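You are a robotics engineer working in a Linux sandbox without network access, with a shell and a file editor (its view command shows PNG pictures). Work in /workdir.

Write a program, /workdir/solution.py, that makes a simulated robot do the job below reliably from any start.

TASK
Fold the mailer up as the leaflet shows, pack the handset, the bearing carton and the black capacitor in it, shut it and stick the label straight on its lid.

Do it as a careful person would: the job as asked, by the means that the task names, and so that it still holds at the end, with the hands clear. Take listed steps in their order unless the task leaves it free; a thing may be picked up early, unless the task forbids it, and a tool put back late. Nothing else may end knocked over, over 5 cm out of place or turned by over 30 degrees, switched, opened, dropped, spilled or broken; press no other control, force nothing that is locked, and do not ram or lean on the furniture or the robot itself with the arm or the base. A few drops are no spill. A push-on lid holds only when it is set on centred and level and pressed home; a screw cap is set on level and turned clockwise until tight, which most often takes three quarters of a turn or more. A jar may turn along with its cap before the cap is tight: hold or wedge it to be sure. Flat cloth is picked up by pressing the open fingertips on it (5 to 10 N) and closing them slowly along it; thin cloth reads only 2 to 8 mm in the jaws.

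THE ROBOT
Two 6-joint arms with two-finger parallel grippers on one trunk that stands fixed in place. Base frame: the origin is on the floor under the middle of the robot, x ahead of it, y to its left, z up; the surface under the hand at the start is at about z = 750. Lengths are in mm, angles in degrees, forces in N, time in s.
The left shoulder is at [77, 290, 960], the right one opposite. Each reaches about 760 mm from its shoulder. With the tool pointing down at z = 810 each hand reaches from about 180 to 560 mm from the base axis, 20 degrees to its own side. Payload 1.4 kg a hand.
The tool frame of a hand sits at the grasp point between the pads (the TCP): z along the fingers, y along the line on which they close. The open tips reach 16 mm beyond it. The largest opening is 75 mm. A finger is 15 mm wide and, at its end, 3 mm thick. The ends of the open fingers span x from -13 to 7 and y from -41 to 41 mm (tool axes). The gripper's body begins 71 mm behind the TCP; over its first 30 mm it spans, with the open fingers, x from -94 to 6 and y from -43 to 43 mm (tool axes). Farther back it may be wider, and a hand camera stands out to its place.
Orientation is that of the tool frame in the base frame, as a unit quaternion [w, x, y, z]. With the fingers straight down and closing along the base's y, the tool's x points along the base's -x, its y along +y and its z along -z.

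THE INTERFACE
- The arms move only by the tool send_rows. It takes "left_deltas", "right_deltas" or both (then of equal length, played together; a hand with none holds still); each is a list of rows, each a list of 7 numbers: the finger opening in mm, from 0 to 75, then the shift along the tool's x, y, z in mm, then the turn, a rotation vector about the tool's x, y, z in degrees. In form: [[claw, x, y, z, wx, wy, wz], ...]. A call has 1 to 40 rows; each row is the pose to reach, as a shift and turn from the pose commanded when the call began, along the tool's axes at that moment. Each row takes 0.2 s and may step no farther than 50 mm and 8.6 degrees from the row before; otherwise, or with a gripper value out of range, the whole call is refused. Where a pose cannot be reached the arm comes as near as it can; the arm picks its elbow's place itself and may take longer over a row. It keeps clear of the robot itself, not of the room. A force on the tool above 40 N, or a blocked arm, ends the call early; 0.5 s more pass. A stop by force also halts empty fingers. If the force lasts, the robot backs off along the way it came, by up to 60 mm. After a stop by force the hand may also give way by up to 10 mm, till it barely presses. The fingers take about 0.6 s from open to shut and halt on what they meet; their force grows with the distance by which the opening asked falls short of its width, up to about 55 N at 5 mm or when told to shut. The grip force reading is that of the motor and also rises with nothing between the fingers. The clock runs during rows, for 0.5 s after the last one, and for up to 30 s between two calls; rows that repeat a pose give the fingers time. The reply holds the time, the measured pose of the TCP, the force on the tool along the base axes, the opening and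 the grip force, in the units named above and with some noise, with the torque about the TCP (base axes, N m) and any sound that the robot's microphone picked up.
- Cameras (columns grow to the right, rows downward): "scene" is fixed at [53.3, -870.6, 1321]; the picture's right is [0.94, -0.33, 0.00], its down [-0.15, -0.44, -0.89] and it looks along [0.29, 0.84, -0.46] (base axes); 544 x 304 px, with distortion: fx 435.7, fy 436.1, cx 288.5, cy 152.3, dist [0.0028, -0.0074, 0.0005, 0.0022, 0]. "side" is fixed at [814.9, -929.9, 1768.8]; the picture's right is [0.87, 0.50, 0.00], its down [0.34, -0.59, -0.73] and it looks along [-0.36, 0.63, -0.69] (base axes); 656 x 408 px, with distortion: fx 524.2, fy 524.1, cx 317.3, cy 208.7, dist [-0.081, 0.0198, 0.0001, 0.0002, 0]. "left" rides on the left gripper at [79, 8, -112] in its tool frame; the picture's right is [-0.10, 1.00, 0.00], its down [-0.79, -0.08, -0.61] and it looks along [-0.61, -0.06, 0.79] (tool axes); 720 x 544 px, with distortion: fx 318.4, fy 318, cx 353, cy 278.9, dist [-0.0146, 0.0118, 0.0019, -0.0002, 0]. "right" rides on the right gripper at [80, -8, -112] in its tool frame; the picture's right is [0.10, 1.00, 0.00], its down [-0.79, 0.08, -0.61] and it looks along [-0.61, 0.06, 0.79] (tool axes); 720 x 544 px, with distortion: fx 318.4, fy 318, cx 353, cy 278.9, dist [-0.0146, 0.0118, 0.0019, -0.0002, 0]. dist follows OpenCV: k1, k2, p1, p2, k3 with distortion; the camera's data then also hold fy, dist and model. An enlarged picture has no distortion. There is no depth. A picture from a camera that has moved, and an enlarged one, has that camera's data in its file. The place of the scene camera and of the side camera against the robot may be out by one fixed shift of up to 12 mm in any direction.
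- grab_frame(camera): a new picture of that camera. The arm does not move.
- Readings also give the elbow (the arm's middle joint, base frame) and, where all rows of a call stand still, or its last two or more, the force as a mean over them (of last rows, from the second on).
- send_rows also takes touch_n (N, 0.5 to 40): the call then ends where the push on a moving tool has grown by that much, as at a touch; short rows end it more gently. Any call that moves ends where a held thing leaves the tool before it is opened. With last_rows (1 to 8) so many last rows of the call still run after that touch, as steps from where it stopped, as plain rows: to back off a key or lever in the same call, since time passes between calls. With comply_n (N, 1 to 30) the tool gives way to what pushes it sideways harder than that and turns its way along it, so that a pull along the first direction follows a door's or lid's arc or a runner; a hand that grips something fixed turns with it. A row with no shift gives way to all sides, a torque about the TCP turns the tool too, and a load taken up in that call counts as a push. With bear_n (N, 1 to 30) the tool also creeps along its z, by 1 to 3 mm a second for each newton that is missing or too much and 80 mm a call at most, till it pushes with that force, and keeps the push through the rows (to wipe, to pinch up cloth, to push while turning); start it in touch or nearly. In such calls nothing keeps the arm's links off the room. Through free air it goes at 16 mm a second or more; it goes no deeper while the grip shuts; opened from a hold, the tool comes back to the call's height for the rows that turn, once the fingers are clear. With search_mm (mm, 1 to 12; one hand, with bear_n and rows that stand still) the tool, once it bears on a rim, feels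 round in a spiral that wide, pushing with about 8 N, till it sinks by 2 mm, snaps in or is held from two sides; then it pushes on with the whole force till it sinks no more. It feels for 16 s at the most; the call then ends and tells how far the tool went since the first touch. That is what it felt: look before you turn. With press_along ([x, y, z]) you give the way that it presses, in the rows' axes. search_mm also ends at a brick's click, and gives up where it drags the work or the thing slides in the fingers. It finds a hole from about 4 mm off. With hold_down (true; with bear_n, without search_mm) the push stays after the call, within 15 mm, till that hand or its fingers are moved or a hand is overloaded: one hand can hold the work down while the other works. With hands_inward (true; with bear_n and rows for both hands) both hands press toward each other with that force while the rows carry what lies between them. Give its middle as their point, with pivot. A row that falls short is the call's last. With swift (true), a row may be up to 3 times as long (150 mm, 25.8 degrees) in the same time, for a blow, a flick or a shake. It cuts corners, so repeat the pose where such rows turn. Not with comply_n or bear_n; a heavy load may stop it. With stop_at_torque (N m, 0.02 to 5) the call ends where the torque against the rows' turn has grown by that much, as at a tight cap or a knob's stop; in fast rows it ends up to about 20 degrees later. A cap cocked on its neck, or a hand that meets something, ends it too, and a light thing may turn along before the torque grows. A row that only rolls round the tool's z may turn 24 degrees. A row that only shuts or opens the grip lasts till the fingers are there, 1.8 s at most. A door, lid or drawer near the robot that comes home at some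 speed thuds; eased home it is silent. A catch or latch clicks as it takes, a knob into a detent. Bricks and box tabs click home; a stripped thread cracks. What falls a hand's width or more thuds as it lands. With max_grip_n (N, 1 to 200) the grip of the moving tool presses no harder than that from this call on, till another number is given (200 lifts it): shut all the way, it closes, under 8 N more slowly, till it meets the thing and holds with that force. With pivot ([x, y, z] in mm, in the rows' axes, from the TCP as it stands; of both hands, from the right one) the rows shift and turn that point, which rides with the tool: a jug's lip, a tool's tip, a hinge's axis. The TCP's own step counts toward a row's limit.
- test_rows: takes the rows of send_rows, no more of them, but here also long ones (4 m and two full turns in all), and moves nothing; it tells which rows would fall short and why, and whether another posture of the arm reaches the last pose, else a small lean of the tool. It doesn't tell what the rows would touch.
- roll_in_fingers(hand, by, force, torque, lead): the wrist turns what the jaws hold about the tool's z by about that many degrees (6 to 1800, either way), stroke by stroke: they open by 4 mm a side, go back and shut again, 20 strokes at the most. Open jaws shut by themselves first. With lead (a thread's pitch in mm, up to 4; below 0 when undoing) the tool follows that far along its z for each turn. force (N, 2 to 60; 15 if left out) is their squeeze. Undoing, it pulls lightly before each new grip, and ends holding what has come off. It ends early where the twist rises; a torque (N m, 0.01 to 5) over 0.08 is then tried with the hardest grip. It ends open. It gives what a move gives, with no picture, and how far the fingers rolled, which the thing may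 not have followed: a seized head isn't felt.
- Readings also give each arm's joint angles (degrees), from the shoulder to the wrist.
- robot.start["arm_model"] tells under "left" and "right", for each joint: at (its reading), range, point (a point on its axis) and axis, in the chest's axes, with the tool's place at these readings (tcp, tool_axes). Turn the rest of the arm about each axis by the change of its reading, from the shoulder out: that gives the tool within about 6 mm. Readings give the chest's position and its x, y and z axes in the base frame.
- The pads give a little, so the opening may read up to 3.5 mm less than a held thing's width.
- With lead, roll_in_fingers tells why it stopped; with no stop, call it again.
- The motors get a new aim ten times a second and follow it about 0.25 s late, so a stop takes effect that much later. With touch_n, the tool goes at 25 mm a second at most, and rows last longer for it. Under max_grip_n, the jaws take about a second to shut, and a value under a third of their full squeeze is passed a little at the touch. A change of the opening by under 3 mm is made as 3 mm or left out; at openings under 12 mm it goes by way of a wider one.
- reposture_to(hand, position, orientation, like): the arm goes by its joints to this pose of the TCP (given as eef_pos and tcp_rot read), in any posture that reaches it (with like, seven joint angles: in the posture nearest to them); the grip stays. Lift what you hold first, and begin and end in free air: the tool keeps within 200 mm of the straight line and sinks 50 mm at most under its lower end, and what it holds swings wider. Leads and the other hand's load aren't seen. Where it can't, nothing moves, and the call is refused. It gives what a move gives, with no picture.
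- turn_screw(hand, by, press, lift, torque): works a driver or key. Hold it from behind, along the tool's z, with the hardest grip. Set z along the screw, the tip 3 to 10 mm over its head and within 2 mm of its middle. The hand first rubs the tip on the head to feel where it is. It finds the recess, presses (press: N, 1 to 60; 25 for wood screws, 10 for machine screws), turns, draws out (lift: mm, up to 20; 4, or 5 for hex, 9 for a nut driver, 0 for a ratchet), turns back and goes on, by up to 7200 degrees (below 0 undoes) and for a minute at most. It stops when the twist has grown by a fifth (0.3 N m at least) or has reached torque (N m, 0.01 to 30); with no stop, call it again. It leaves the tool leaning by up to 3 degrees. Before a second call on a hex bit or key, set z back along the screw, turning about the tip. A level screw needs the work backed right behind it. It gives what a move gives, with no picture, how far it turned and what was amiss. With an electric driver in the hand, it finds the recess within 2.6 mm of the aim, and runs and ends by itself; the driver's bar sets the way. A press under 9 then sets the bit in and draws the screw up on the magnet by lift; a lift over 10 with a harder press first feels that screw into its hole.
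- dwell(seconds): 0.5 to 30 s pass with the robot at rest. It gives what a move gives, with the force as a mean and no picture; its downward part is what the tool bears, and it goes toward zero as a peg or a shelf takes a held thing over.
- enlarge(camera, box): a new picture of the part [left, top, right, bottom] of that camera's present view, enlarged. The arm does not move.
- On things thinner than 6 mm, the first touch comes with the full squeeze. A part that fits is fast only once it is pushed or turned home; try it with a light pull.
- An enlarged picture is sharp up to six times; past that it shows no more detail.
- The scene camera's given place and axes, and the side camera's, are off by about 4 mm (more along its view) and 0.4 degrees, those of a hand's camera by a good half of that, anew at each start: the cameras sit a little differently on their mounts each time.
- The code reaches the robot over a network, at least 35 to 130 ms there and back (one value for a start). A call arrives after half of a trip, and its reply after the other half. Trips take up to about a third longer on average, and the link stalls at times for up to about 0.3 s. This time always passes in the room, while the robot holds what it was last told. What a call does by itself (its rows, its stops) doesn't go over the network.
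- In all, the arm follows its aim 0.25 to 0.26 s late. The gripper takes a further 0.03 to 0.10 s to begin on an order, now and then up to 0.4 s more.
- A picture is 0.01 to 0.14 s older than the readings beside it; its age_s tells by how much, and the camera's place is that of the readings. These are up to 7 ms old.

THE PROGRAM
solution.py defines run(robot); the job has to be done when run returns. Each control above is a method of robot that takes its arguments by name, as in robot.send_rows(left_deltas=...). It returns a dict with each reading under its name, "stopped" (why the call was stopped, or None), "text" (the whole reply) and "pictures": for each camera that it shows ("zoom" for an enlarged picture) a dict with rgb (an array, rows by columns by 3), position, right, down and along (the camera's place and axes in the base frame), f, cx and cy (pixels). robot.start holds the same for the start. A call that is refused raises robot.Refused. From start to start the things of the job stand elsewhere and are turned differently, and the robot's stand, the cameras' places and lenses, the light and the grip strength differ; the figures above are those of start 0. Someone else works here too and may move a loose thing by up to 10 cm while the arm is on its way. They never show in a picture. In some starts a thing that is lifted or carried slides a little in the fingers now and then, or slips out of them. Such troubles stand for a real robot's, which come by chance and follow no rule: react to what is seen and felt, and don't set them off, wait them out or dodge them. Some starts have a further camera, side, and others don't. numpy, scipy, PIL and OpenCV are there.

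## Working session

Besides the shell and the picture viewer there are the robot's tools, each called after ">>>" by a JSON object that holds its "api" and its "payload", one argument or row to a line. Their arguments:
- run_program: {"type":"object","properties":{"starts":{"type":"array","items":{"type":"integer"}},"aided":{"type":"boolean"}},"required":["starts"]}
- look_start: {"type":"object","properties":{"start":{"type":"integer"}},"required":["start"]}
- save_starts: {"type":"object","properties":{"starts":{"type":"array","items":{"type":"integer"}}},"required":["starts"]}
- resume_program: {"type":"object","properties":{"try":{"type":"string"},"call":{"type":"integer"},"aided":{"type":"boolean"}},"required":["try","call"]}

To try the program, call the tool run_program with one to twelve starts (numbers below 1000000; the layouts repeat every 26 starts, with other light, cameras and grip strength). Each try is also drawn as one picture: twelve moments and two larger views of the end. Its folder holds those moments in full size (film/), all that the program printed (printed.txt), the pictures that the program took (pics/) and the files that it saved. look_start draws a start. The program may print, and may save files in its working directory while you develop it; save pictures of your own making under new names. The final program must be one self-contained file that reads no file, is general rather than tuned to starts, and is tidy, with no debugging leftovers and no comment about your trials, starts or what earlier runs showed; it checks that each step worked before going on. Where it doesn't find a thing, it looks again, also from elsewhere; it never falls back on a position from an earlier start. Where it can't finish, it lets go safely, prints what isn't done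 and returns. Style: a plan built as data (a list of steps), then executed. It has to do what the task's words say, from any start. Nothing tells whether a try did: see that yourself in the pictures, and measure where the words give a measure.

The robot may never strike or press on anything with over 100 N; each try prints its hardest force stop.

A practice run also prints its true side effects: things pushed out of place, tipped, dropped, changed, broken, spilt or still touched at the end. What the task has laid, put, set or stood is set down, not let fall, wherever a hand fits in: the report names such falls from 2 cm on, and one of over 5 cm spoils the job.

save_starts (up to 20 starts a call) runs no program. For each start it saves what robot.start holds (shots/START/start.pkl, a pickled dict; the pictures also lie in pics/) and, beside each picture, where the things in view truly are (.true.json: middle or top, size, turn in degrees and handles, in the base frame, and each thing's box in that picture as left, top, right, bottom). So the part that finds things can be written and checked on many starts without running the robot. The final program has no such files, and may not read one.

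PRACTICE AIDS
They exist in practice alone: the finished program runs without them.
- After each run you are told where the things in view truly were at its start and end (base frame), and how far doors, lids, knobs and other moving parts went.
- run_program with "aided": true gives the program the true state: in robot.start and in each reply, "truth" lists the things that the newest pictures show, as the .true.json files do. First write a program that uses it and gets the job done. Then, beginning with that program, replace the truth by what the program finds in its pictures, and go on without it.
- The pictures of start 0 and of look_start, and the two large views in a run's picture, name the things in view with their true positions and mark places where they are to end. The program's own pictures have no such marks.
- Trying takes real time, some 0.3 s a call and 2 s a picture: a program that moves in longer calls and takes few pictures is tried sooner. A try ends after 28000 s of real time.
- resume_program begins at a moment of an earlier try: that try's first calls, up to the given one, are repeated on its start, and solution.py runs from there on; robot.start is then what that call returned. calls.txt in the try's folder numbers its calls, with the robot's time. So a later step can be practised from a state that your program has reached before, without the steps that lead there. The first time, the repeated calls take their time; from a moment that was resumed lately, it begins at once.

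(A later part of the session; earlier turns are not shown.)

```bash
cd /workdir && cat sol/60_survey.py sol/70_skills.py sol/90_plan.py
```

```text
# ---------------------------------------------------------------------------- getting to know the place

STATIONS = 7


def park(cell, hand):
    """Take a hand out of the way, to its own side."""
    s = SIGN[hand]
    cell.travel(hand, at((330, 400 * s, 950), aim(0, 10, 0)))


def find_mailer(cell):
    """Find the flat blank roughly, in the first pictures or else from above the board."""
    views = [View(picture) for picture in cell.robot.start['pictures'].values()]
    cell.mailer = Mailer(lying(450, 0, 0))
    for hand in (*HANDS, None):
        floor = find_blank(views, range(-180, 180, 4))
        if floor is not None:
            cell.mailer = Mailer(floor)
            return
        if hand:
            cell.travel(hand, cell.vantage(hand, np.array([450, 150 * SIGN[hand], BOARD_Z]), 330))
            views = [cell.view(hand)]
    raise Trouble('the blank is not to be seen')


def calibration_poses(cell, hand):
    """Poses that show the blank from as many different postures as can be."""
    arm, points = cell.arms[hand], cell.obstacles(hand)
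    random = np.random.default_rng(1)
    options = []
    for _ in range(3000):
        R = aim(random.uniform(-180, 180), random.uniform(0, 50), random.uniform(-180, 180))
        target = cell.mailer.point('floor', *random.uniform((-20, -70), (130, 70)))
        q = arm.readings_for(at(target - random.uniform(270, 340) * R @ SIGHT, R, arm.mount[:3, 3]))
        if (R @ SIGHT)[2] < -0.72 and joint_margin(q) > 8 and cell.room(hand, q, points) > 25:
            options.append(q)
            if len(options) == 90:
                break
    chosen = [arm.goal]
    while options and len(chosen) <= STATIONS:
        novelty = [min(np.linalg.norm((q - p) * (1, 1, 1, 1, 1, 0.5)) for p in chosen) for q in options]
        chosen.append(options.pop(np.argmax(novelty)))
    return [arm.tool(q) for q in sorted(chosen[1:], key=lambda q: q[5])]


def calibrate_arms(cell):
    """Learn each arm's errors from how its camera sees the flat blank."""
    sightings, shifts = [], {}
    for hand in ('right', 'left'):
        park(cell, hand)
    for hand, arm in cell.arms.items():
        views = []
        for T in calibration_poses(cell, hand):
            cell.travel(hand, T, 75)
            view = cell.view(hand)
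            view.doubt = (25, 5)
            views.append(view)
            floor = find_blank([view], cell.mailer.yaw() + np.arange(-12, 13, 3))
            if floor is not None:
                seen, _, share = fit_mailer([view], Mailer(floor), np.full(6, 1e-3), {}, (30, 20, 12, 8, 5, 3, 3))
                if share > 0.6:
                    sightings.append((hand, arm.joints, inv(seen.floor) @ view.camera))
        if sum(sighting[0] == hand for sighting in sightings) < 4:
            raise Trouble(f'the {hand} camera sees too little of the blank')
        shifts[hand] = fingertip_shift(views, arm)
        park(cell, hand)
    floor, misfit = calibrate(cell.arms, sightings, shifts, cell.mailer.floor)
    if misfit > 1.5:
        raise Trouble('the pictures of the blank do not agree')
    cell.mailer = Mailer(floor)
    for camera in cell.fixed:
        view = cell.view(camera)
        given, view.doubt = view.camera, (14, 0.6)
        if fit_mailer([view], cell.mailer, np.full(6, 1e-3), {}, (45, 30, 20, 12, 8, 5, 3, 3))[2] > 0.6:
            cell.corrections[camera] = view.camera @ inv(given)


def on_board(cell):
    return lambda x, y: cell.edge - 10 < x < cell.edge + BOARD_DEPTH


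def survey(cell):
    """Find the board's near edge, the label and the three items."""
    x, y = cell.mailer.point('back', 83, 0)[:2]
    spots = {'left': [(-120, 300), (-20, 380), (-20, 200), (-150, 450), (-150, 100)],
             'right': [(-60, -320), (-130, -250), (-100, -420), (0, -200)]}
    for hand in HANDS:
        views = []
        for dx, dy in spots[hand]:
            cell.travel(hand, cell.vantage(hand, np.array([x + dx, y + dy, BOARD_Z]), 310, heading=0, lean=15))
            views.append(cell.view(hand))
            cell.edge = cell.edge or find_board_edge(views, y + 150 * SIGN[hand])
            if cell.edge is None or len(views) < 2:
                continue
            if hand == 'left':
                found = {name: find_block(views, colour, size, BOARD_Z, on_board(cell)) for name, (size, colour) in ITEMS.items()}
                cell.items = {name: T for name, (T, match) in found.items() if match > 0.4}
                if len(cell.items) == len(ITEMS):
                    break
            else:
                label, match = find_block(views, 'white', (LABEL, LABEL, 0), LABEL_Z, on_board(cell))
                if match > 0.4:
                    cell.label = pose(label[:3, 3], rz(wrap(yaw_of(label), 90)))
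                    break
        park(cell, hand)
    missing = [name for name in ITEMS if name not in cell.items] + ['label'] * (cell.label is None)
    if missing:
        raise Trouble('not found: ' + ', '.join(missing))
    cell.unseen = np.zeros((0, 3))
# ---------------------------------------------------------------------------- what a hand can do

FINGER_ENDS = corners((-7.6, 5), (-3, 3), (16,))
PINCH_FORCE = 25
PIN_FORCE = 16


def leaning(cell, leans, step=30):
    """All ways to hold the tool at these leans, square to the mailer."""
    return [aim(cell.mailer.yaw() + heading, lean, spin) for lean in leans for heading in (range(0, 360, step) if lean else (0,))
            for spin in range(0, 360, step)]


def swivel_costs(rotations, most=35):
    rotations = np.array(rotations)
    apart = np.degrees(np.arccos(((np.einsum('aij,bij->ab', rotations, rotations) - 1) / 2).clip(-1, 1)))
    return np.where(apart <= most, 0.2 * apart, np.inf)


def standing(point, rotation, normal=UP):
    """The pose in which the shut fingertips just touch a surface at a point."""
    T = at(point, rotation)
    return pose(-normal * ((apply(T, FINGER_ENDS) - point) @ normal).min()) @ T


def backed(T, distance):
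    return T @ pose((0, 0, -distance))


def raised(T, height):
    return pose(height * UP) @ T


def swept_by(cell, hand, poses, opening=0):
    """Points on a hand in all of these poses."""
    arm = cell.arms[hand]
    return thinned(np.vstack([arm.cloud(arm.readings_for(T), opening) for T in poses]))


def watch(cell, hand):
    """Stand back to the hand's own side, its camera on the mailer."""
    target = cell.mailer.point('floor', 10, 30 * SIGN[hand], 30)
    cell.travel(hand, cell.vantage(hand, target, 310, heading=cell.mailer.yaw() - 60 * SIGN[hand], lean=42))


def come_down(cell, hand, T, force, height=25):
    """Set the shut fingertips down at a pose and press with a force."""
    cell.travel(hand, raised(T, height), 0)
    cell.glide(hand, [raised(T, 4)])
    cell.settle(hand, 2, 1)
    cell.glide(hand, [T, T], [ZERO, -force * UP], 40, wait=0.2)
    if cell.miss(hand)[2] > 6:
        raise Trouble(f'the {hand} hand finds nothing to press on')


def lift_off(cell, hand, height=25):
    T = cell.arms[hand].target()
    cell.glide(hand, [T, raised(T, height)], ZERO, 70)


def pin_pose(cell, hand, points, states=(), leans=(0, 15, 30, 42), toward=UP, without=(), beside=np.zeros((0, 3))):
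    """How to press on one of these points, clear of the states to come; the hand would lie toward a direction."""
    later = thinned(np.vstack([beside] + [cell.obstacles(hand, state, without) for state in (cell.mailer, *states)]))
    options = list(product(points, leaning(cell, leans, 15)))
    place = lambda option, k: raised(standing(*option), 25 * k)
    penalties = np.array([10 * (1 + R[:, 2] @ unit(toward)) for _, R in options])
    penalties += np.repeat(range(len(points)), len(options) // len(points))
    return cell.choose(hand, options, place, [later, cell.obstacles(hand, without=without)], penalties=penalties)[0]


def pinch_poses(cell, hand, panel, spot, states, headings, bends=None, flips=(1, -1), opening=0, without=()):
    """How to hold a panel by its faces at a spot in each state; the jaws may turn it to any of the bends.

    With an opening, two poses come first: before and around the panel as it is now.
    """
    options = list(product(headings, flips, bends or [cell.mailer.angles[panel]]))
    grips = [pose((*spot, 0), rz(heading) @ [[0, 0, 1], [flip, 0, 0], [0, flip, 0]]) for heading, flip, _ in options]
    first = 2 * (opening > 0)
    states = [states[0]] * first + list(states)
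    scenes = [cell.obstacles(hand, state, without + (panel,) * (k >= first)) for k, state in enumerate(states)]
    place = lambda i, k: backed(states[k].folded({panel: options[i][2]}).poses[panel] @ grips[i], 45 * (k < first - 1))
    change = [[0.2 * abs(a[2] - b[2]) if a[:2] == b[:2] and abs(a[2] - b[2]) < 21 else np.inf for a in options] for b in options]
    return cell.choose(hand, range(len(options)), place, scenes, [opening] * first + [5] * (len(states) - first),
                       np.array(change), np.array([abs(bend - cell.mailer.angles[panel]) / 20 for _, _, bend in options]))


def pinch(cell, hand, grip, opening=30):
    cell.travel(hand, backed(grip, 45), opening)
    cell.glide(hand, [grip])
    cell.settle(hand, 2, 1)
    cell.grip(hand, 0, PINCH_FORCE, 1.2)


def holding(cell, hand, panel):
    """Gives, for a state of the mailer, the pose of the hand that holds this panel."""
    grip = inv(cell.mailer.poses[panel]) @ cell.arms[hand].target()
    return lambda state: state.poses[panel] @ grip


def let_go(cell, hand, opening=30, distance=45):
    cell.grip(hand, opening)
    cell.glide(hand, [backed(cell.arms[hand].target(), distance)], ZERO, 90)


def push_through(cell, hand, poses, directions, force, corrections=2, speed=60):
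    """Follow poses against what resists along the directions, till the last is reached; returns the force."""
    cell.glide(hand, poses, force * np.array(directions), speed)
    for _ in range(corrections):
        force = float(np.clip(force + cell.push_force(hand, directions[-1]), 0, 22))
        cell.glide(hand, poses[-1:], force * directions[-1], speed)
    return force


def sprung_back(angle):
    """Where a crease comes to rest after it was held at an angle."""
    return max(0.0, 0.7 * (angle - 24))


def overfold(angle):
    return angle / 0.7 + 24


@lru_cache(maxsize=None)
def finger_cloud():
    """Points along the edges of the shut fingers."""
    edges = [(x, s * thick, 16 - height) for height, width, thick in FINGER for x in (5, 5 - width) for s in (1, -1)]
    return np.vstack([spaced(a, b, 4) for a, b in zip(edges, edges[4:])])


def behind(mailer, panel, spot, rotation):
    """The shut fingers, their tips under a spot, just touching a panel's outer face; and the tips' gap."""
    frame = mailer.poses[panel]
    T = at(mailer.point(panel, *spot), rotation)
    fingers = apply(inv(frame) @ T, finger_cloud())
    depth = fingers[inside(PANELS[panel][3], fingers), 2].max()
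    return pose(-(depth + CARD / 2) * frame[:3, 2]) @ T, depth


def sweep_poses(cell, hand, panel, spot, states, leans=(15, 30, 45, 57), standoff=8, without=()):
    """How to come in behind a panel and push it through the states: two poses of approach, then one for each."""
    rotations = leaning(cell, leans)
    states = [states[0], states[0], *states]
    scenes = [cell.obstacles(hand, state, without + (panel,) * (k > 1)) for k, state in enumerate(states)]
    touches = [[behind(state, panel, spot, R) for R in rotations] for state in states[2:]]
    touches = touches[:1] * 2 + touches
    depths = np.array([[depth for _, depth in row] for row in touches])

    def place(i, k):
        T = touches[k][i][0]
        return T if k > 1 else backed(pose(-standoff * states[k].poses[panel][:3, 2]) @ T, 40 * (k == 0))

    poses = cell.choose(hand, range(len(rotations)), place, scenes, change=swivel_costs(rotations),
                        penalties=np.where(depths < 22, depths / 2, np.inf))
    return [backed(poses[1], 40), *poses[1:]]


def stages(mailer, crease, end, step=20):
    """The states on the way to a crease's angle."""
    return [mailer.folded({crease: angle}) for angle in spaced(mailer.angles[crease], end, step)]
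# ---------------------------------------------------------------------------- the plan

PLAN = [
    ('find the blank', find_mailer),
    ('calibrate the arms', calibrate_arms),
    ('find the items and the label', survey),
    ('slide the blank to the edge', slide_to_edge),
    ('tip the blank', tip_blank),
    ('take the wing', take_wing),
    ('bend the front wall', bend_front_wall),
    ('carry the blank', carry_blank),
    ('bend the back wall', bend_back_wall),
    ('raise the back wall', raise_back_wall),
    ('raise the front wall', raise_front_wall),
]
```

```bash
cd /workdir && cat sol/80_fold.py dev/harness.py dev/dry.py
```

```text
# ---------------------------------------------------------------------------- lifting the blank off the board

OVERHANG = 35
SEESAW_TILT = 17
FIRST_BEND = 64
PIN_LEAVES = 125
WING_SPOT = (186, 120)


def overhang(cell, floor):
    """How far the front wall's right corner stands out over the board's edge."""
    return cell.edge - apply(floor, (-118, -83, 0))[0]


def ready_to_tip(cell, floor):
    return abs(overhang(cell, floor) - OVERHANG) < 8 and -24 < yaw_of(floor) < 3


@lru_cache(maxsize=None)
def blank_rim():
    """Points on the flat blank's outline that a fingertip can stand beside, and the outward directions."""
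    points, outward = (np.vstack(part) for part in zip(*map(panel_edges, PANELS)))
    covered = lambda spots: np.any([inside(panel[3], spots) for panel in PANELS.values()], axis=0)
    along = np.cross(UP, outward)
    rim = ~covered(points + 4 * outward)
    free = rim.copy()
    for sideways in (-14, 0, 14):
        free &= covered(points - 3 * outward + sideways * along)
        for out in (5, 18, 30):
            free &= ~covered(points + out * outward + sideways * along)
    return points[rim], points[free], outward[free]


def slide_room(cell, floor, pivot, angle):
    """How near the blank comes to anything else while it turns about a pivot."""
    things = [apply(T, block_cloud((-l / 2, l / 2), (-w / 2, w / 2), (0, 0), 15))
              for name, T in cell.items.items() for l, w, _ in [ITEMS[name][0]]]
    things = np.vstack(things + [apply(cell.label, block_cloud(*FEEDER[:2], (0, 0), 15))])[:, :2]
    rooms = []
    for part in np.linspace(0, angle, int(abs(angle) / 6) + 2)[1:]:
        moved = about(pivot, rz(part)) @ floor
        rim = apply(moved, blank_rim()[0][::2])[:, :2]
        rooms += [np.linalg.norm(rim[:, None] - things, axis=2).min(), cell.edge + BOARD_DEPTH + 25 - rim[:, 0].max(),
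                  rim[:, 0].min() - cell.edge + 90]
    return min(rooms)


def turns_that_ready(cell, floor):
    """Turns about a point of the blank that leave it ready to be tipped: (cost, pivot, angle)."""
    spots = [(0, 198), (0, 160), (0, 110), (0, 50), (0, -50), (0, -110), (0, -160), (0, -198), (-90, 105), (-90, 0),
             (87, 105), (87, 0), (87, -105), (185, 105), (185, 0), (185, -105)]
    turns = []
    for pivot in apply(floor, np.c_[spots, np.full(len(spots), CARD / 2)]):
        angles = np.arange(-20, 0, 0.25) - yaw_of(floor)
        misses = np.array([abs(overhang(cell, about(pivot, rz(a)) @ floor) - OVERHANG) for a in angles])
        if misses.min() < 2 and pivot[0] > cell.edge + 25:
            angle = angles[misses.argmin()]
            room = slide_room(cell, floor, pivot, angle)
            end = about(pivot, rz(angle)) @ floor
            cost = max(0, 25 - room) ** 2 / 10 + 0.5 * abs(yaw_of(end) + 10) + 0.05 * abs(end[1, 3]) + 0.1 * abs(angle)
            turns.append((cost, pivot, angle))
    return sorted(turns, key=lambda turn_: turn_[0])


def turns_toward_ready(cell):
    """The turns to try next, best first; where one will not do, the first of two."""
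    floor = cell.mailer.floor
    turns = turns_that_ready(cell, floor)
    if turns and turns[0][0] < 25:
        return turns
    for spot, yaw in product(product((-30, 30, 87, 150), (-60, 0, 60)), (-35, -20, 0, 12)):
        pivot, angle = apply(floor, (*spot, CARD / 2)), yaw - yaw_of(floor)
        second = turns_that_ready(cell, about(pivot, rz(angle)) @ floor) if abs(angle) > 4 else []
        if second:
            cost = max(0, 25 - slide_room(cell, floor, pivot, angle)) ** 2 / 10 + 0.1 * abs(angle)
            turns.append((8 + cost + second[0][0], pivot, angle))
    return sorted(turns, key=lambda turn_: turn_[0])


def plan_turn(cell, pivot, angle):
    """Which hand pushes the blank's edge to turn it, its poses, and the ways that it pushes."""
    _, points, outward = blank_rim()
    points, outward = apply(cell.mailer.floor, points), outward @ cell.mailer.floor[:3, :3].T
    ways = np.sign(angle) * np.cross(UP, points - pivot)
    levers = np.linalg.norm(ways, axis=1)
    square = -(ways * outward).sum(1) / levers
    motions = [about(pivot, rz(a)) for a in np.linspace(0, angle, int(abs(angle) / 12) + 2)]
    for i in np.argsort(-square ** 4 * np.minimum(levers, 300))[:40:3]:
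        spots = [apply(motion, (*points[i, :2], BOARD_Z)) for motion in motions]
        pushes = [-motion[:3, :3] @ outward[i] for motion in motions]
        if square[i] < 0.8 or min(spot[0] for spot in spots) < cell.edge + 20:
            continue
        hand = 'left' if np.mean(spots, axis=0)[1] > pivot[1] else 'right'

        def place(rotation, k):
            j = max(0, k - 2)
            T = standing(spots[j], rotation)
            T = pose(-pushes[j] * (((apply(T, FINGER_ENDS) - spots[j]) @ pushes[j]).max() + 9 * (k < 2))) @ T
            return raised(T, 25 * (k == 0)) if abs(rotation[:, 2] @ pushes[j]) < 0.4 else None

        rotations = leaning(cell, (0, 15, 30))
        scenes = [cell.obstacles(hand, without=('other hand',))] * (len(spots) + 2)
        try:
            poses = cell.choose(hand, rotations, place, scenes, change=swivel_costs(rotations),
                                penalties=np.array([10 * (1 + R[2, 2]) for R in rotations]))
        except Trouble:
            continue
        return hand, poses[1:], pushes, pin_pose(cell, OTHER[hand], [pivot], without=('other hand',))
    raise Trouble('no edge of the blank can be pushed')


def look_at_flat_blank(cell, hand, doubt=(15, 15, 0.3, 0.2, 0.2, 5)):
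    cell.travel(hand, cell.vantage(hand, cell.mailer.point('floor', 0, 40 * SIGN[hand]), 300))
    cell.look([hand], floor_doubt=doubt)


def slide_to_edge(cell):
    """Turn the blank about a fingertip until its right front corner stands out over the board's edge."""
    for _ in range(6):
        if ready_to_tip(cell, cell.mailer.floor):
            return
        for _, pivot, angle in turns_toward_ready(cell)[:12]:
            try:
                hand, poses, pushes, pin = plan_turn(cell, pivot, angle)
                break
            except Trouble:
                continue
        else:
            break
        come_down(cell, OTHER[hand], pin, 7)
        come_down(cell, hand, poses[0], 4)
        force = 3.0
        cell.glide(hand, poses[1:], force * np.array(pushes) - 4 * UP, 50)
        for _ in range(2):
            force = float(np.clip(force + 0.8 * cell.push_force(hand, pushes[-1]), 1, 10))
            cell.glide(hand, poses[-1:], force * pushes[-1] - 4 * UP, 50)
        lift_off(cell, hand)
        lift_off(cell, OTHER[hand])
        cell.mailer = cell.mailer.moved(about(pivot, rz(angle)))
        park(cell, OTHER[hand])
        look_at_flat_blank(cell, hand)
    raise Trouble('the blank cannot be slid to the edge of the board')


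def tipped(cell, tilt):
    return cell.mailer.moved(about((cell.edge, 0, BOARD_Z), ry(-tilt)))


def tip_blank(cell):
    """Press the overhanging corner down, so that the lid rises off the board."""
    spot = (-108, -72, CARD / 2)
    flat, high = cell.mailer, tipped(cell, SEESAW_TILT)
    T = pin_pose(cell, 'right', [flat.point('front', *spot)], [high], leans=(0, 12, 24, 34), without=('other hand',))
    cell.travel('left', cell.vantage('left', high.point('lid', 130, 60), 280, heading=-70, lean=40, mailer=tipped(cell, 30)))
    come_down(cell, 'right', T, 1)
    lowered = pose(high.point('front', *spot) - flat.point('front', *spot)) @ T
    push_through(cell, 'right', [lowered], [-UP], 4, speed=20)
    cell.mailer = high
    cell.look(['left'], floor_doubt=(8, 8, 10, 2, 7, 3))


def laid_flat(cell):
    """The tipped blank with its floor back on the board."""
    normal = cell.mailer.floor[:3, 2]
    back = about((cell.edge, cell.mailer.floor[1, 3], BOARD_Z), turn(np.degrees(np.cross(normal, UP))))
    floor = back @ cell.mailer.floor
    return Mailer(lying(*floor[:2, 3], yaw_of(floor)), cell.mailer.angles)


def hinged(flat, angle):
    """The blank swung up about its front crease."""
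    return Mailer(flat.floor @ about(PANELS['front'][1], ry(-angle)), flat.angles | {'front': angle})


def take_wing(cell):
    """Take the raised blank by its left wing."""
    flat = laid_flat(cell)
    states = [cell.mailer, hinged(flat, 30), hinged(flat, FIRST_BEND)]
    grip = pinch_poses(cell, 'left', 'left wing', WING_SPOT, states, range(-100, -39, 5), [27], [-1], 75, ('other hand',))[1]
    pinch(cell, 'left', grip, 75)
    cell.mailer = cell.mailer.folded({'left wing': 27})
    lift_off(cell, 'right')


def bend_front_wall(cell):
    """Hold the front wall down and swing the rest up, so that the wall will stand off the board."""
    flat, follow = laid_flat(cell), holding(cell, 'left', 'left wing')
    states = [hinged(flat, angle) for angle in spaced(16, FIRST_BEND, 12)]
    poses = [follow(state) for state in states]
    cell.glide('left', poses[:1])
    cell.mailer = states[0]
    spots = [flat.point('front', -68, y, CARD / 2) for y in (45, 25)]
    come_down(cell, 'right', pin_pose(cell, 'right', spots, states, beside=swept_by(cell, 'left', poses)), PIN_FORCE + 2)
    cell.glide('left', poses[1:], [2.5 * state.floor[:3, 2] for state in states[1:]], wait=3)
    cell.glide('left', poses[:0:-1], ZERO, 90)
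    lift_off(cell, 'right')
    cell.mailer = states[1]


def carry(cell, hand, panel, wish, suits=lambda place: True, lift=35):
    """Carry the mailer by a held panel to the free place that is nearest to a wish (x, y, yaw) and suits."""
    arm, start, follow = cell.arms[hand], cell.mailer, holding(cell, hand, panel)
    here = (*start.floor[:2, 3], start.yaw())
    moved = lambda place: start.moved(lying(*place) @ inv(lying(*here)))
    things = cKDTree(cell.obstacles(hand, without=('other hand', *PANELS)))
    cloud = apply(inv(lying(*here)), thinned(np.vstack([start.cloud(), Mailer(lying(*here), start.angles).cloud()]), 10))
    room = lambda floor: things.query(apply(floor, cloud), distance_upper_bound=30)[0].min()
    places = [here] + [place for place in product(wish[0] + np.arange(-45, 46, 15), here[1] + np.arange(-120, 121, 15),
                                                  wish[2] + np.arange(-12, 13, 6)) if place[0] > cell.edge + 75]
    costs = [abs(np.subtract(place, wish)) @ (1, 0.4, 1) + 3 * max(0, 30 - room(lying(*place))) + 20 * (place != here)
             for place in places]
    for _, place in sorted(zip(costs, places))[:60]:
        floors = [raised(blend(lying(*here), lying(*place), t), lift) for t in np.linspace(0, 1, 6)] + [lying(*place)]
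        poses = [follow(start.moved(floor @ inv(lying(*here)))) for floor in floors] if place != here else []
        if all(joint_margin(arm.readings_for(T)) > 4 and room(floor) > 12 for T, floor in zip(poses, floors)) and suits(place):
            if poses:
                cell.glide(hand, poses, ZERO, 80)
            cell.mailer = moved(place)
            return
    raise Trouble('there is no good place for the mailer')


def back_swing(cell, mailer, start, end, opening=0):
    """The states in which the back wall is folded over, and the poses of the hand that holds the wing."""
    states = stages(mailer.folded({'back': start}), 'back', PIN_LEAVES, 16)
    states += stages(states[-1], 'back', end, 10)[1:]
    return states, pinch_poses(cell, 'left', 'left wing', WING_SPOT, states, range(-135, -104, 10), range(-30, 41, 10),
                               [-1], opening, ('other hand',))


def carry_blank(cell):
    """Carry the blank to where both hands have room to work on it."""
    def suits(place):
        try:
            return back_swing(cell, Mailer(lying(*place), cell.mailer.angles), FIRST_BEND, overfold(92))
        except Trouble:
            return False

    watch(cell, 'right')
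    carry(cell, 'left', 'left wing', (425, 0, 0), suits)
    watch(cell, 'right')
    cell.look(['right'], {'front': 5, 'back': 3, 'lid': 3}, (8, 8, 8, 3, 3, 3))


def floor_points(cell, *spots):
    return [cell.mailer.point('floor', x, y, CARD / 2) for x, y in spots]


def pin_under_lid(cell):
    states = stages(cell.mailer.folded({'back': 70}), 'back', PIN_LEAVES, 10)
    points = floor_points(cell, (5, -50), (0, -68), (-10, -60), (-20, -60))
    return pin_pose(cell, 'right', points, states, (35, 43, 51), (-0.5, -1, 1))


def bend_back_wall(cell):
    """Press the floor down and swing the wing up as far as this grip allows."""
    high, follow = cell.mailer, holding(cell, 'left', 'left wing')
    front = high.point('floor', -56, 0)
    flat = Mailer(lying(*front[:2], high.yaw()) @ pose((56, 0, 0)), high.angles)
    lowering = [Mailer(blend(high.floor, flat.floor, t), flat.angles | {'back': 32 * t}) for t in (0.33, 0.67, 1)]
    cell.mailer = lowering[-1]
    T = pin_under_lid(cell)
    cell.mailer = high
    presses = [pose(apply(state.floor @ inv(flat.floor), apply(T, TIP)) - apply(T, TIP)) @ T for state in (high, *lowering)]
    cell.travel('right', raised(presses[0], 25), 0)
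    cell.glide('right', presses[:1])
    cell.drive({'right': cell.path_through('right', presses[1:], -8 * UP),
                'left': cell.path_through('left', [follow(state) for state in lowering])}, 40)
    cell.glide('right', [T], -PIN_FORCE * UP)
    states = stages(lowering[-1], 'back', FIRST_BEND, 12)[1:]
    cell.glide('left', [follow(state) for state in states], [3.4 * state.poses['lid'][:3, 2] for state in states])
    cell.mailer = states[-1]
    snap(cell, 'swung', ('side',)); tipinfo(cell, 'left'); tipinfo(cell, 'right')


def raise_back_wall(cell):
    """Shift the grip and fold the lid far over the floor; the finger that holds the floor leaves on the way."""
    states, poses = back_swing(cell, cell.mailer, FIRST_BEND, overfold(90))
    cell.grip('left', 14)
    cell.glide('left', poses[:1], 3 * states[0].poses['lid'][:3, 2])
    cell.grip('left', 0, PINCH_FORCE + 10, 1.2)
    snap(cell, 'regrasped', ('side',)); tipinfo(cell, 'left'); tipinfo(cell, 'right')
    pinned = sum(state.angles['back'] <= PIN_LEAVES for state in states)
    forces = [3.8 * state.poses['lid'][:3, 2] - 2 * UP for state in states]
    cell.glide('left', poses[1:pinned], forces[1:pinned])
    cell.mailer = states[pinned - 1]
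    snap(cell, 'pin leaves', ('side',)); tipinfo(cell, 'left'); tipinfo(cell, 'right')
    T = cell.arms['right'].target()
    cell.glide('right', [T, backed(raised(T, 8), 110)], ZERO, 90)
    cell.mailer = states[-1]
    watch(cell, 'right')
    snap(cell, 'unpinned')
    cell.glide('left', poses[pinned:], -5 * UP, wait=1)
    snap(cell, 'over', ('scene', 'side', 'right')); tipinfo(cell, 'left')
    cell.wait(4)
    rest = sum(state.angles['back'] < 86 for state in states)
    cell.glide('left', poses[rest:][::-1], ZERO)
    cell.mailer = states[rest].folded({'left wing': 0})
    let_go(cell, 'left')
    watch(cell, 'left')
    cell.look(HANDS, {'back': 10, 'lid': 6, 'left wing': 12})


def raise_front_wall(cell):
    states = stages(cell.mailer, 'front', overfold(87))
    T = pin_pose(cell, 'left', floor_points(cell, (26, 35)), states, (14, 20, 26, 34), (0, 1, 1))
    come_down(cell, 'left', T, PIN_FORCE + 2)
    poses = sweep_poses(cell, 'right', 'front', (-102, -35), states)
    cell.travel('right', poses[0], 0)
    cell.glide('right', poses[1:3])
    ways = [state.poses['front'][:3, 2] for state in states]
    ways = [unit(way * (1, 1, 0.4 if way[2] > 0 else 1)) for way in ways]
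    f = push_through(cell, 'right', poses[3:], ways[1:], 10)
    cell.mailer = states[-1]
    snap(cell, 'force %.1f' % f, ('scene', 'side', 'left')); tipinfo(cell, 'left'); tipinfo(cell, 'right')
    cell.wait(4)
    back = [T for T, state in zip(poses[2:], states) if state.angles['front'] > 60][::-1]
    cell.glide('right', back[1:] + [backed(back[-1], 40)], ZERO, 90)
    cell.mailer = cell.mailer.folded({'front': 87})
    lift_off(cell, 'left')
    watch(cell, 'right')
    watch(cell, 'left')
    cell.look(HANDS, {'front': 10, 'back': 3})


# ======== dev harness
import pickle, time, traceback, glob, os
np.set_printoptions(precision=1, suppress=True, linewidth=220)
class Spy:
    def __init__(s, robot, n=0):
        s._r=robot; s.start=robot.start; s.Refused=robot.Refused; s.n=n; s.truth=robot.start.get('truth'); s.clock=0; s.pic=None; s.log=[]
    def __getattr__(s, name):
        f=getattr(s._r,name)
        def call(**k):
            r=f(**k); s.n+=1
            if r.get('truth') is not None: s.truth=r['truth']
            s.clock=r.get('clock',s.clock)
            if r.get('pictures'): s.pic=list(r['pictures'].values())[0]
            if name=='send_rows':
                t=r['text'].split('clock')[0].strip()
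                if t or r['stopped']: print('   TEXT',s.n,r['stopped'],t[:400])
                for key in r:
                    if 'sound' in key or 'heard' in key: print('   SOUND',s.n,key,r[key])
                s.log.append((s.n,{a:b for a,b in r.items() if a not in('pictures',)}))
            return r
        return call
def state_of(cell):
    d=dict(cell.__dict__); d.pop('robot'); d['arms']={h:dict(a.__dict__) for h,a in cell.arms.items()}
    d['mailer']=None if cell.mailer is None else (cell.mailer.floor,cell.mailer.angles); return d
def restore(cell,d):
    d=dict(d); arms={}
    for h,a in d['arms'].items(): arms[h]=Arm(h); arms[h].__dict__.update(a)
    d['arms']=arms; d['mailer']=d['mailer'] and Mailer(*d['mailer']); cell.__dict__.update(d)
TNAME={'front wall':'front','back wall':'back','lid':'lid','tuck flap':'tuck'}
def true_state(cell):
    fl=None; ang={}
    for t in cell.robot.truth or []:
        n=t['name']
        if n=='mailer': fl=(np.array(t['centre']),t['yaw']+90,t['tilt'])
        elif n.startswith('mailer ') and 'now' in t:
            k=n[7:]; k=TNAME.get(k,k).replace(' outer wall',' outer').replace(' inner wall',' inner').replace(' wall top',' top').replace(' lid wing',' wing'); ang[k]=t['now']
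    return fl,ang
def short(n): return ''.join(w[0] for w in n.split()).upper() if ' ' in n else n
def report(cell,tag=''):
    m=cell.mailer; fl,ang=true_state(cell); s='   [%d t%.0f %s]'%(cell.robot.n,cell.robot.clock,tag)
    if m is not None:
        s+=' M %s yaw %.1f'%(m.floor[:3,3],m.yaw())
        if fl is not None:
            W=getattr(cell,'to_world',np.eye(4)); s+=' (true %s %.0f tilt %s)'%(apply(W,fl[0]),wrap(fl[1]+yaw_of(W)),fl[2])
        s+=' '+' '.join('%s %.0f/%s'%(short(n),m.angles.get(n,-999),'%.0f'%ang[n] if n in ang else '?') for n in list(CREASES)+[k for k in ang if k not in CREASES] if abs(m.angles.get(n,9))>2.5 or abs(ang.get(n,0))>2.5)
    print(s)
def tipinfo(cell,h,tag=''):
    a=cell.arms[h]; print('   [%d %s] %s tip(m) %s miss %s F %s w %.1f'%(cell.robot.n,tag,h[0],apply(inv(cell.mailer.floor),a.tip()),cell.miss(h),a.force,a.width))
_view=Cell.view
def spy_view(cell,camera):
    v=_view(cell,camera)
    if isinstance(cell.robot,Spy):
        st=state_of(cell); st.pop('fixed')
        pickle.dump(dict(pic=cell.robot.pic,camera=v.camera,clear=np.packbits(v.clear),name=camera,state=st,truth=cell.robot.truth),open('v%04d.pkl'%cell.robot.n,'wb'))
    return v
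Cell.view=spy_view
def snap(cell,tag='',cams=('scene','side')):
    for c in cams:
        if c in HANDS or c in cell.fixed: cell.view(c)
    report(cell,tag)
def run(robot):
    k0=0
    if RESUME:
        run_,k0=RESUME; ck=pickle.load(open(glob.glob('/workdir/runs/%s_*/ck%02d.pkl'%(run_,k0))[0],'rb'))
        cell=Cell.__new__(Cell); restore(cell,ck['state']); cell.robot=Spy(robot,ck['n'])
    else: cell=Cell(Spy(robot))
    for k,(what,action,*args) in list(enumerate(PLAN))[k0:STOP]:
        t=time.time(); c=time.process_time(); print('== %d %s (call %d)'%(k,what,cell.robot.n))
        try: action(cell,*args)
        except Exception as e:
            print('FAILED',repr(e)); print(''.join(traceback.format_exc().splitlines(True)[-9:-1:2]))
            try: snap(cell,'fail',('scene','side','left','right'))
            except Exception as e: print(repr(e))
            break
        finally: pickle.dump(cell.robot.log,open('log.pkl','wb'))
        if action is calibrate_arms:
            fl,_=true_state(cell)
            if fl is not None: cell.to_world=cell.mailer.floor@inv(lying(fl[0][0],fl[0][1],fl[1]))
        report(cell,'real %.0f cpu %.0f'%(time.time()-t,time.process_time()-c))
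        pickle.dump(dict(state=state_of(cell),n=cell.robot.n),open('ck%02d.pkl'%(k+1),'wb'))
# dry.py first_step last_step layouts...   kinematic dry run without physics or pictures
exec(open('/workdir/dev/lib.py').read())
class Fake:
    n=0; clock=0; truth=None
    def __init__(s,st): s.start=st; s.T={h:rpose(st,h) for h in HANDS}; s.w={h:75 for h in HANDS}
    def reply(s):
        r={'stopped':None,'text':''}
        for h in HANDS:
            q=Rotation.from_matrix(s.T[h][:3,:3]).as_quat(); r[h+'_eef_pos']=s.T[h][:3,3]; r[h+'_tcp_rot']=q[[3,0,1,2]]; r[h+'_gripper_width']=s.w[h]; r[h+'_ft_force']=[0,0,0]
        return r
    def test_rows(s,**k): return {'text':'every row'}
    def dwell(s,seconds): s.clock+=seconds; return s.reply()
    def send_rows(s,**k):
        s.n+=1
        for h in HANDS:
            if h+'_deltas' in k:
                rows=k[h+'_deltas']; P=[np.eye(4)]+[pose(d[1:4],turn(d[4:7])) for d in rows]
                g=np.array([gap(a,b) for a,b in zip(P,P[1:])]); assert (g.max(0)<(50,8.6)).all(),g
                s.T[h]=s.T[h]@P[-1]; s.w[h]=rows[-1][0]; n=len(rows)
        s.clock+=.2*n+.7
        return s.reply()
def fake_cell(s):
    T=things(s); c=Cell(Fake(start(s))); M=T['mailer']; c.mailer=Mailer(lying(*M['centre'][:2],M['yaw']+90)); L=T['label']['centre']
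    c.label=pose(L); c.edge=L[0]-178.; c.unseen=np.zeros((0,3))
    c.items={n:pose((*T[n]['centre'][:2],BOARD_Z),rz(T[n]['yaw']+(90 if n=='handset' else 0))) for n in ITEMS}
    for h in ('right','left'): park(c,h)
    return c
Cell.look=lambda s,cams,ad=None,floor_doubt=None,**k:{n:0 for n in ad or {}}
snap=tipinfo=lambda *a,**k:0
Cell.miss=lambda s,h:np.zeros(3)
def describe(T,M=None):
    z=T[:3,2]; lean=np.degrees(np.arccos(-z[2])); hd=np.degrees(np.arctan2(z[1],z[0])) if lean>1 else 0
    return 'h%.0f l%.0f s%.0f'%(hd,lean,yaw_of(pose(rotation=aim(hd,lean,0).T@T[:3,:3]))*-1)
_choose=Cell.choose; SHOTS=[]
def choose(s,hand,options,place,scenes,opening=0,change=None,penalties=0.):
    k=dict(change=change,penalties=penalties)
    a=s.arms[hand]; O=np.broadcast_to(opening,len(scenes))
    try: P=_choose(s,hand,options,place,scenes,opening,**k)
    except Trouble:
        if VERBOSE:
            pen=np.broadcast_to(k.get('penalties',0.),(len(scenes),len(options)))
            for j,c in enumerate(scenes):
                Ts=[T for i,o in enumerate(options) if np.isfinite(pen[j,i]) for T in [place(o,j)] if T is not None]
                R=[(s.room(hand,q,c,O[j],True),joint_margin(q),T) for T in Ts for q in [a.readings_for(T)] if joint_margin(q)>3]; R.sort(key=lambda r:-r[0])
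                print('      scene',j,'allowed',len(Ts),'reach',len(R),'room',sum(r[0]>3 for r in R),['%s r%.0f m%.0f'%(describe(r[2]),r[0],r[1]) for r in R[:4]])
        raise
    if VERBOSE:
        print('    ',hand[0],' | '.join('%s r%.0f m%.0f'%(describe(T),s.room(hand,a.readings_for(T),c,o,True),joint_margin(a.readings_for(T))) for T,c,o in zip(P,scenes,O)))
    SHOTS.append([(hand,T,c,o) for T,c,o in zip(P,scenes,O)])
    return P
Cell.choose=choose
def draw(c,hand,T,cloud,opening,eye=(-500,-600,600),centre=None,W=500,f=1100):
    a=c.arms[hand]; centre=c.mailer.floor[:3,3]+(0,0,70) if centre is None else centre; z=-unit(eye); x=unit(np.cross(z,UP)); C=pose(centre+eye,np.array([x,np.cross(z,x),z]).T)
    v=View.__new__(View); v.camera=C; v.focal=np.array([f,f]); v.centre=np.array([W/2,W*.4]); v.lens=np.zeros(5); im=np.full((int(W*.8),W,3),255,np.uint8)
    for P,col in ((SHELF,(200,200,200)),(cloud,(40,110,190)),(spaced((c.edge,-500,762),(c.edge,500,762),4),(0,160,0))):
        for u in v.project(P): cv2.circle(im,(int(u[0]),int(u[1])),1,col,-1)
    for part in a.shape(opening).parts: cv2.polylines(im,[cv2.convexHull(v.project(apply(T,part)).astype(np.int32))],True,(0,0,0),1)
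    cv2.polylines(im,[v.project(np.array([F[:3,3] for F in a.frames(a.readings_for(T))[:5]])).astype(np.int32)],False,(200,0,0),2)
    return im
VERBOSE=False
def dry(s,k0,k1,prepare=None):
    c=fake_cell(s); t=time.time()
    if prepare: prepare(c)
    for k,(what,action,*args) in list(enumerate(PLAN))[k0:k1+1]:
        if VERBOSE: print('  ',k,what)
        try: action(c,*args)
        except Trouble as e:
            print(s,'FAILED',k,what,e,[f.name for f in traceback.extract_tb(e.__traceback__)][1:]); return c
    print(s,'ok t%.0f cpu %.0f'%(c.robot.clock,time.time()-t),c.mailer.floor[:3,3],round(c.mailer.yaw())); return c
if __name__=='__main__':
    L=[int(a) for a in sys.argv[3:]] or range(26); VERBOSE=len(L)<4
    for s in L: dry(s,int(sys.argv[1]),int(sys.argv[2]))
```

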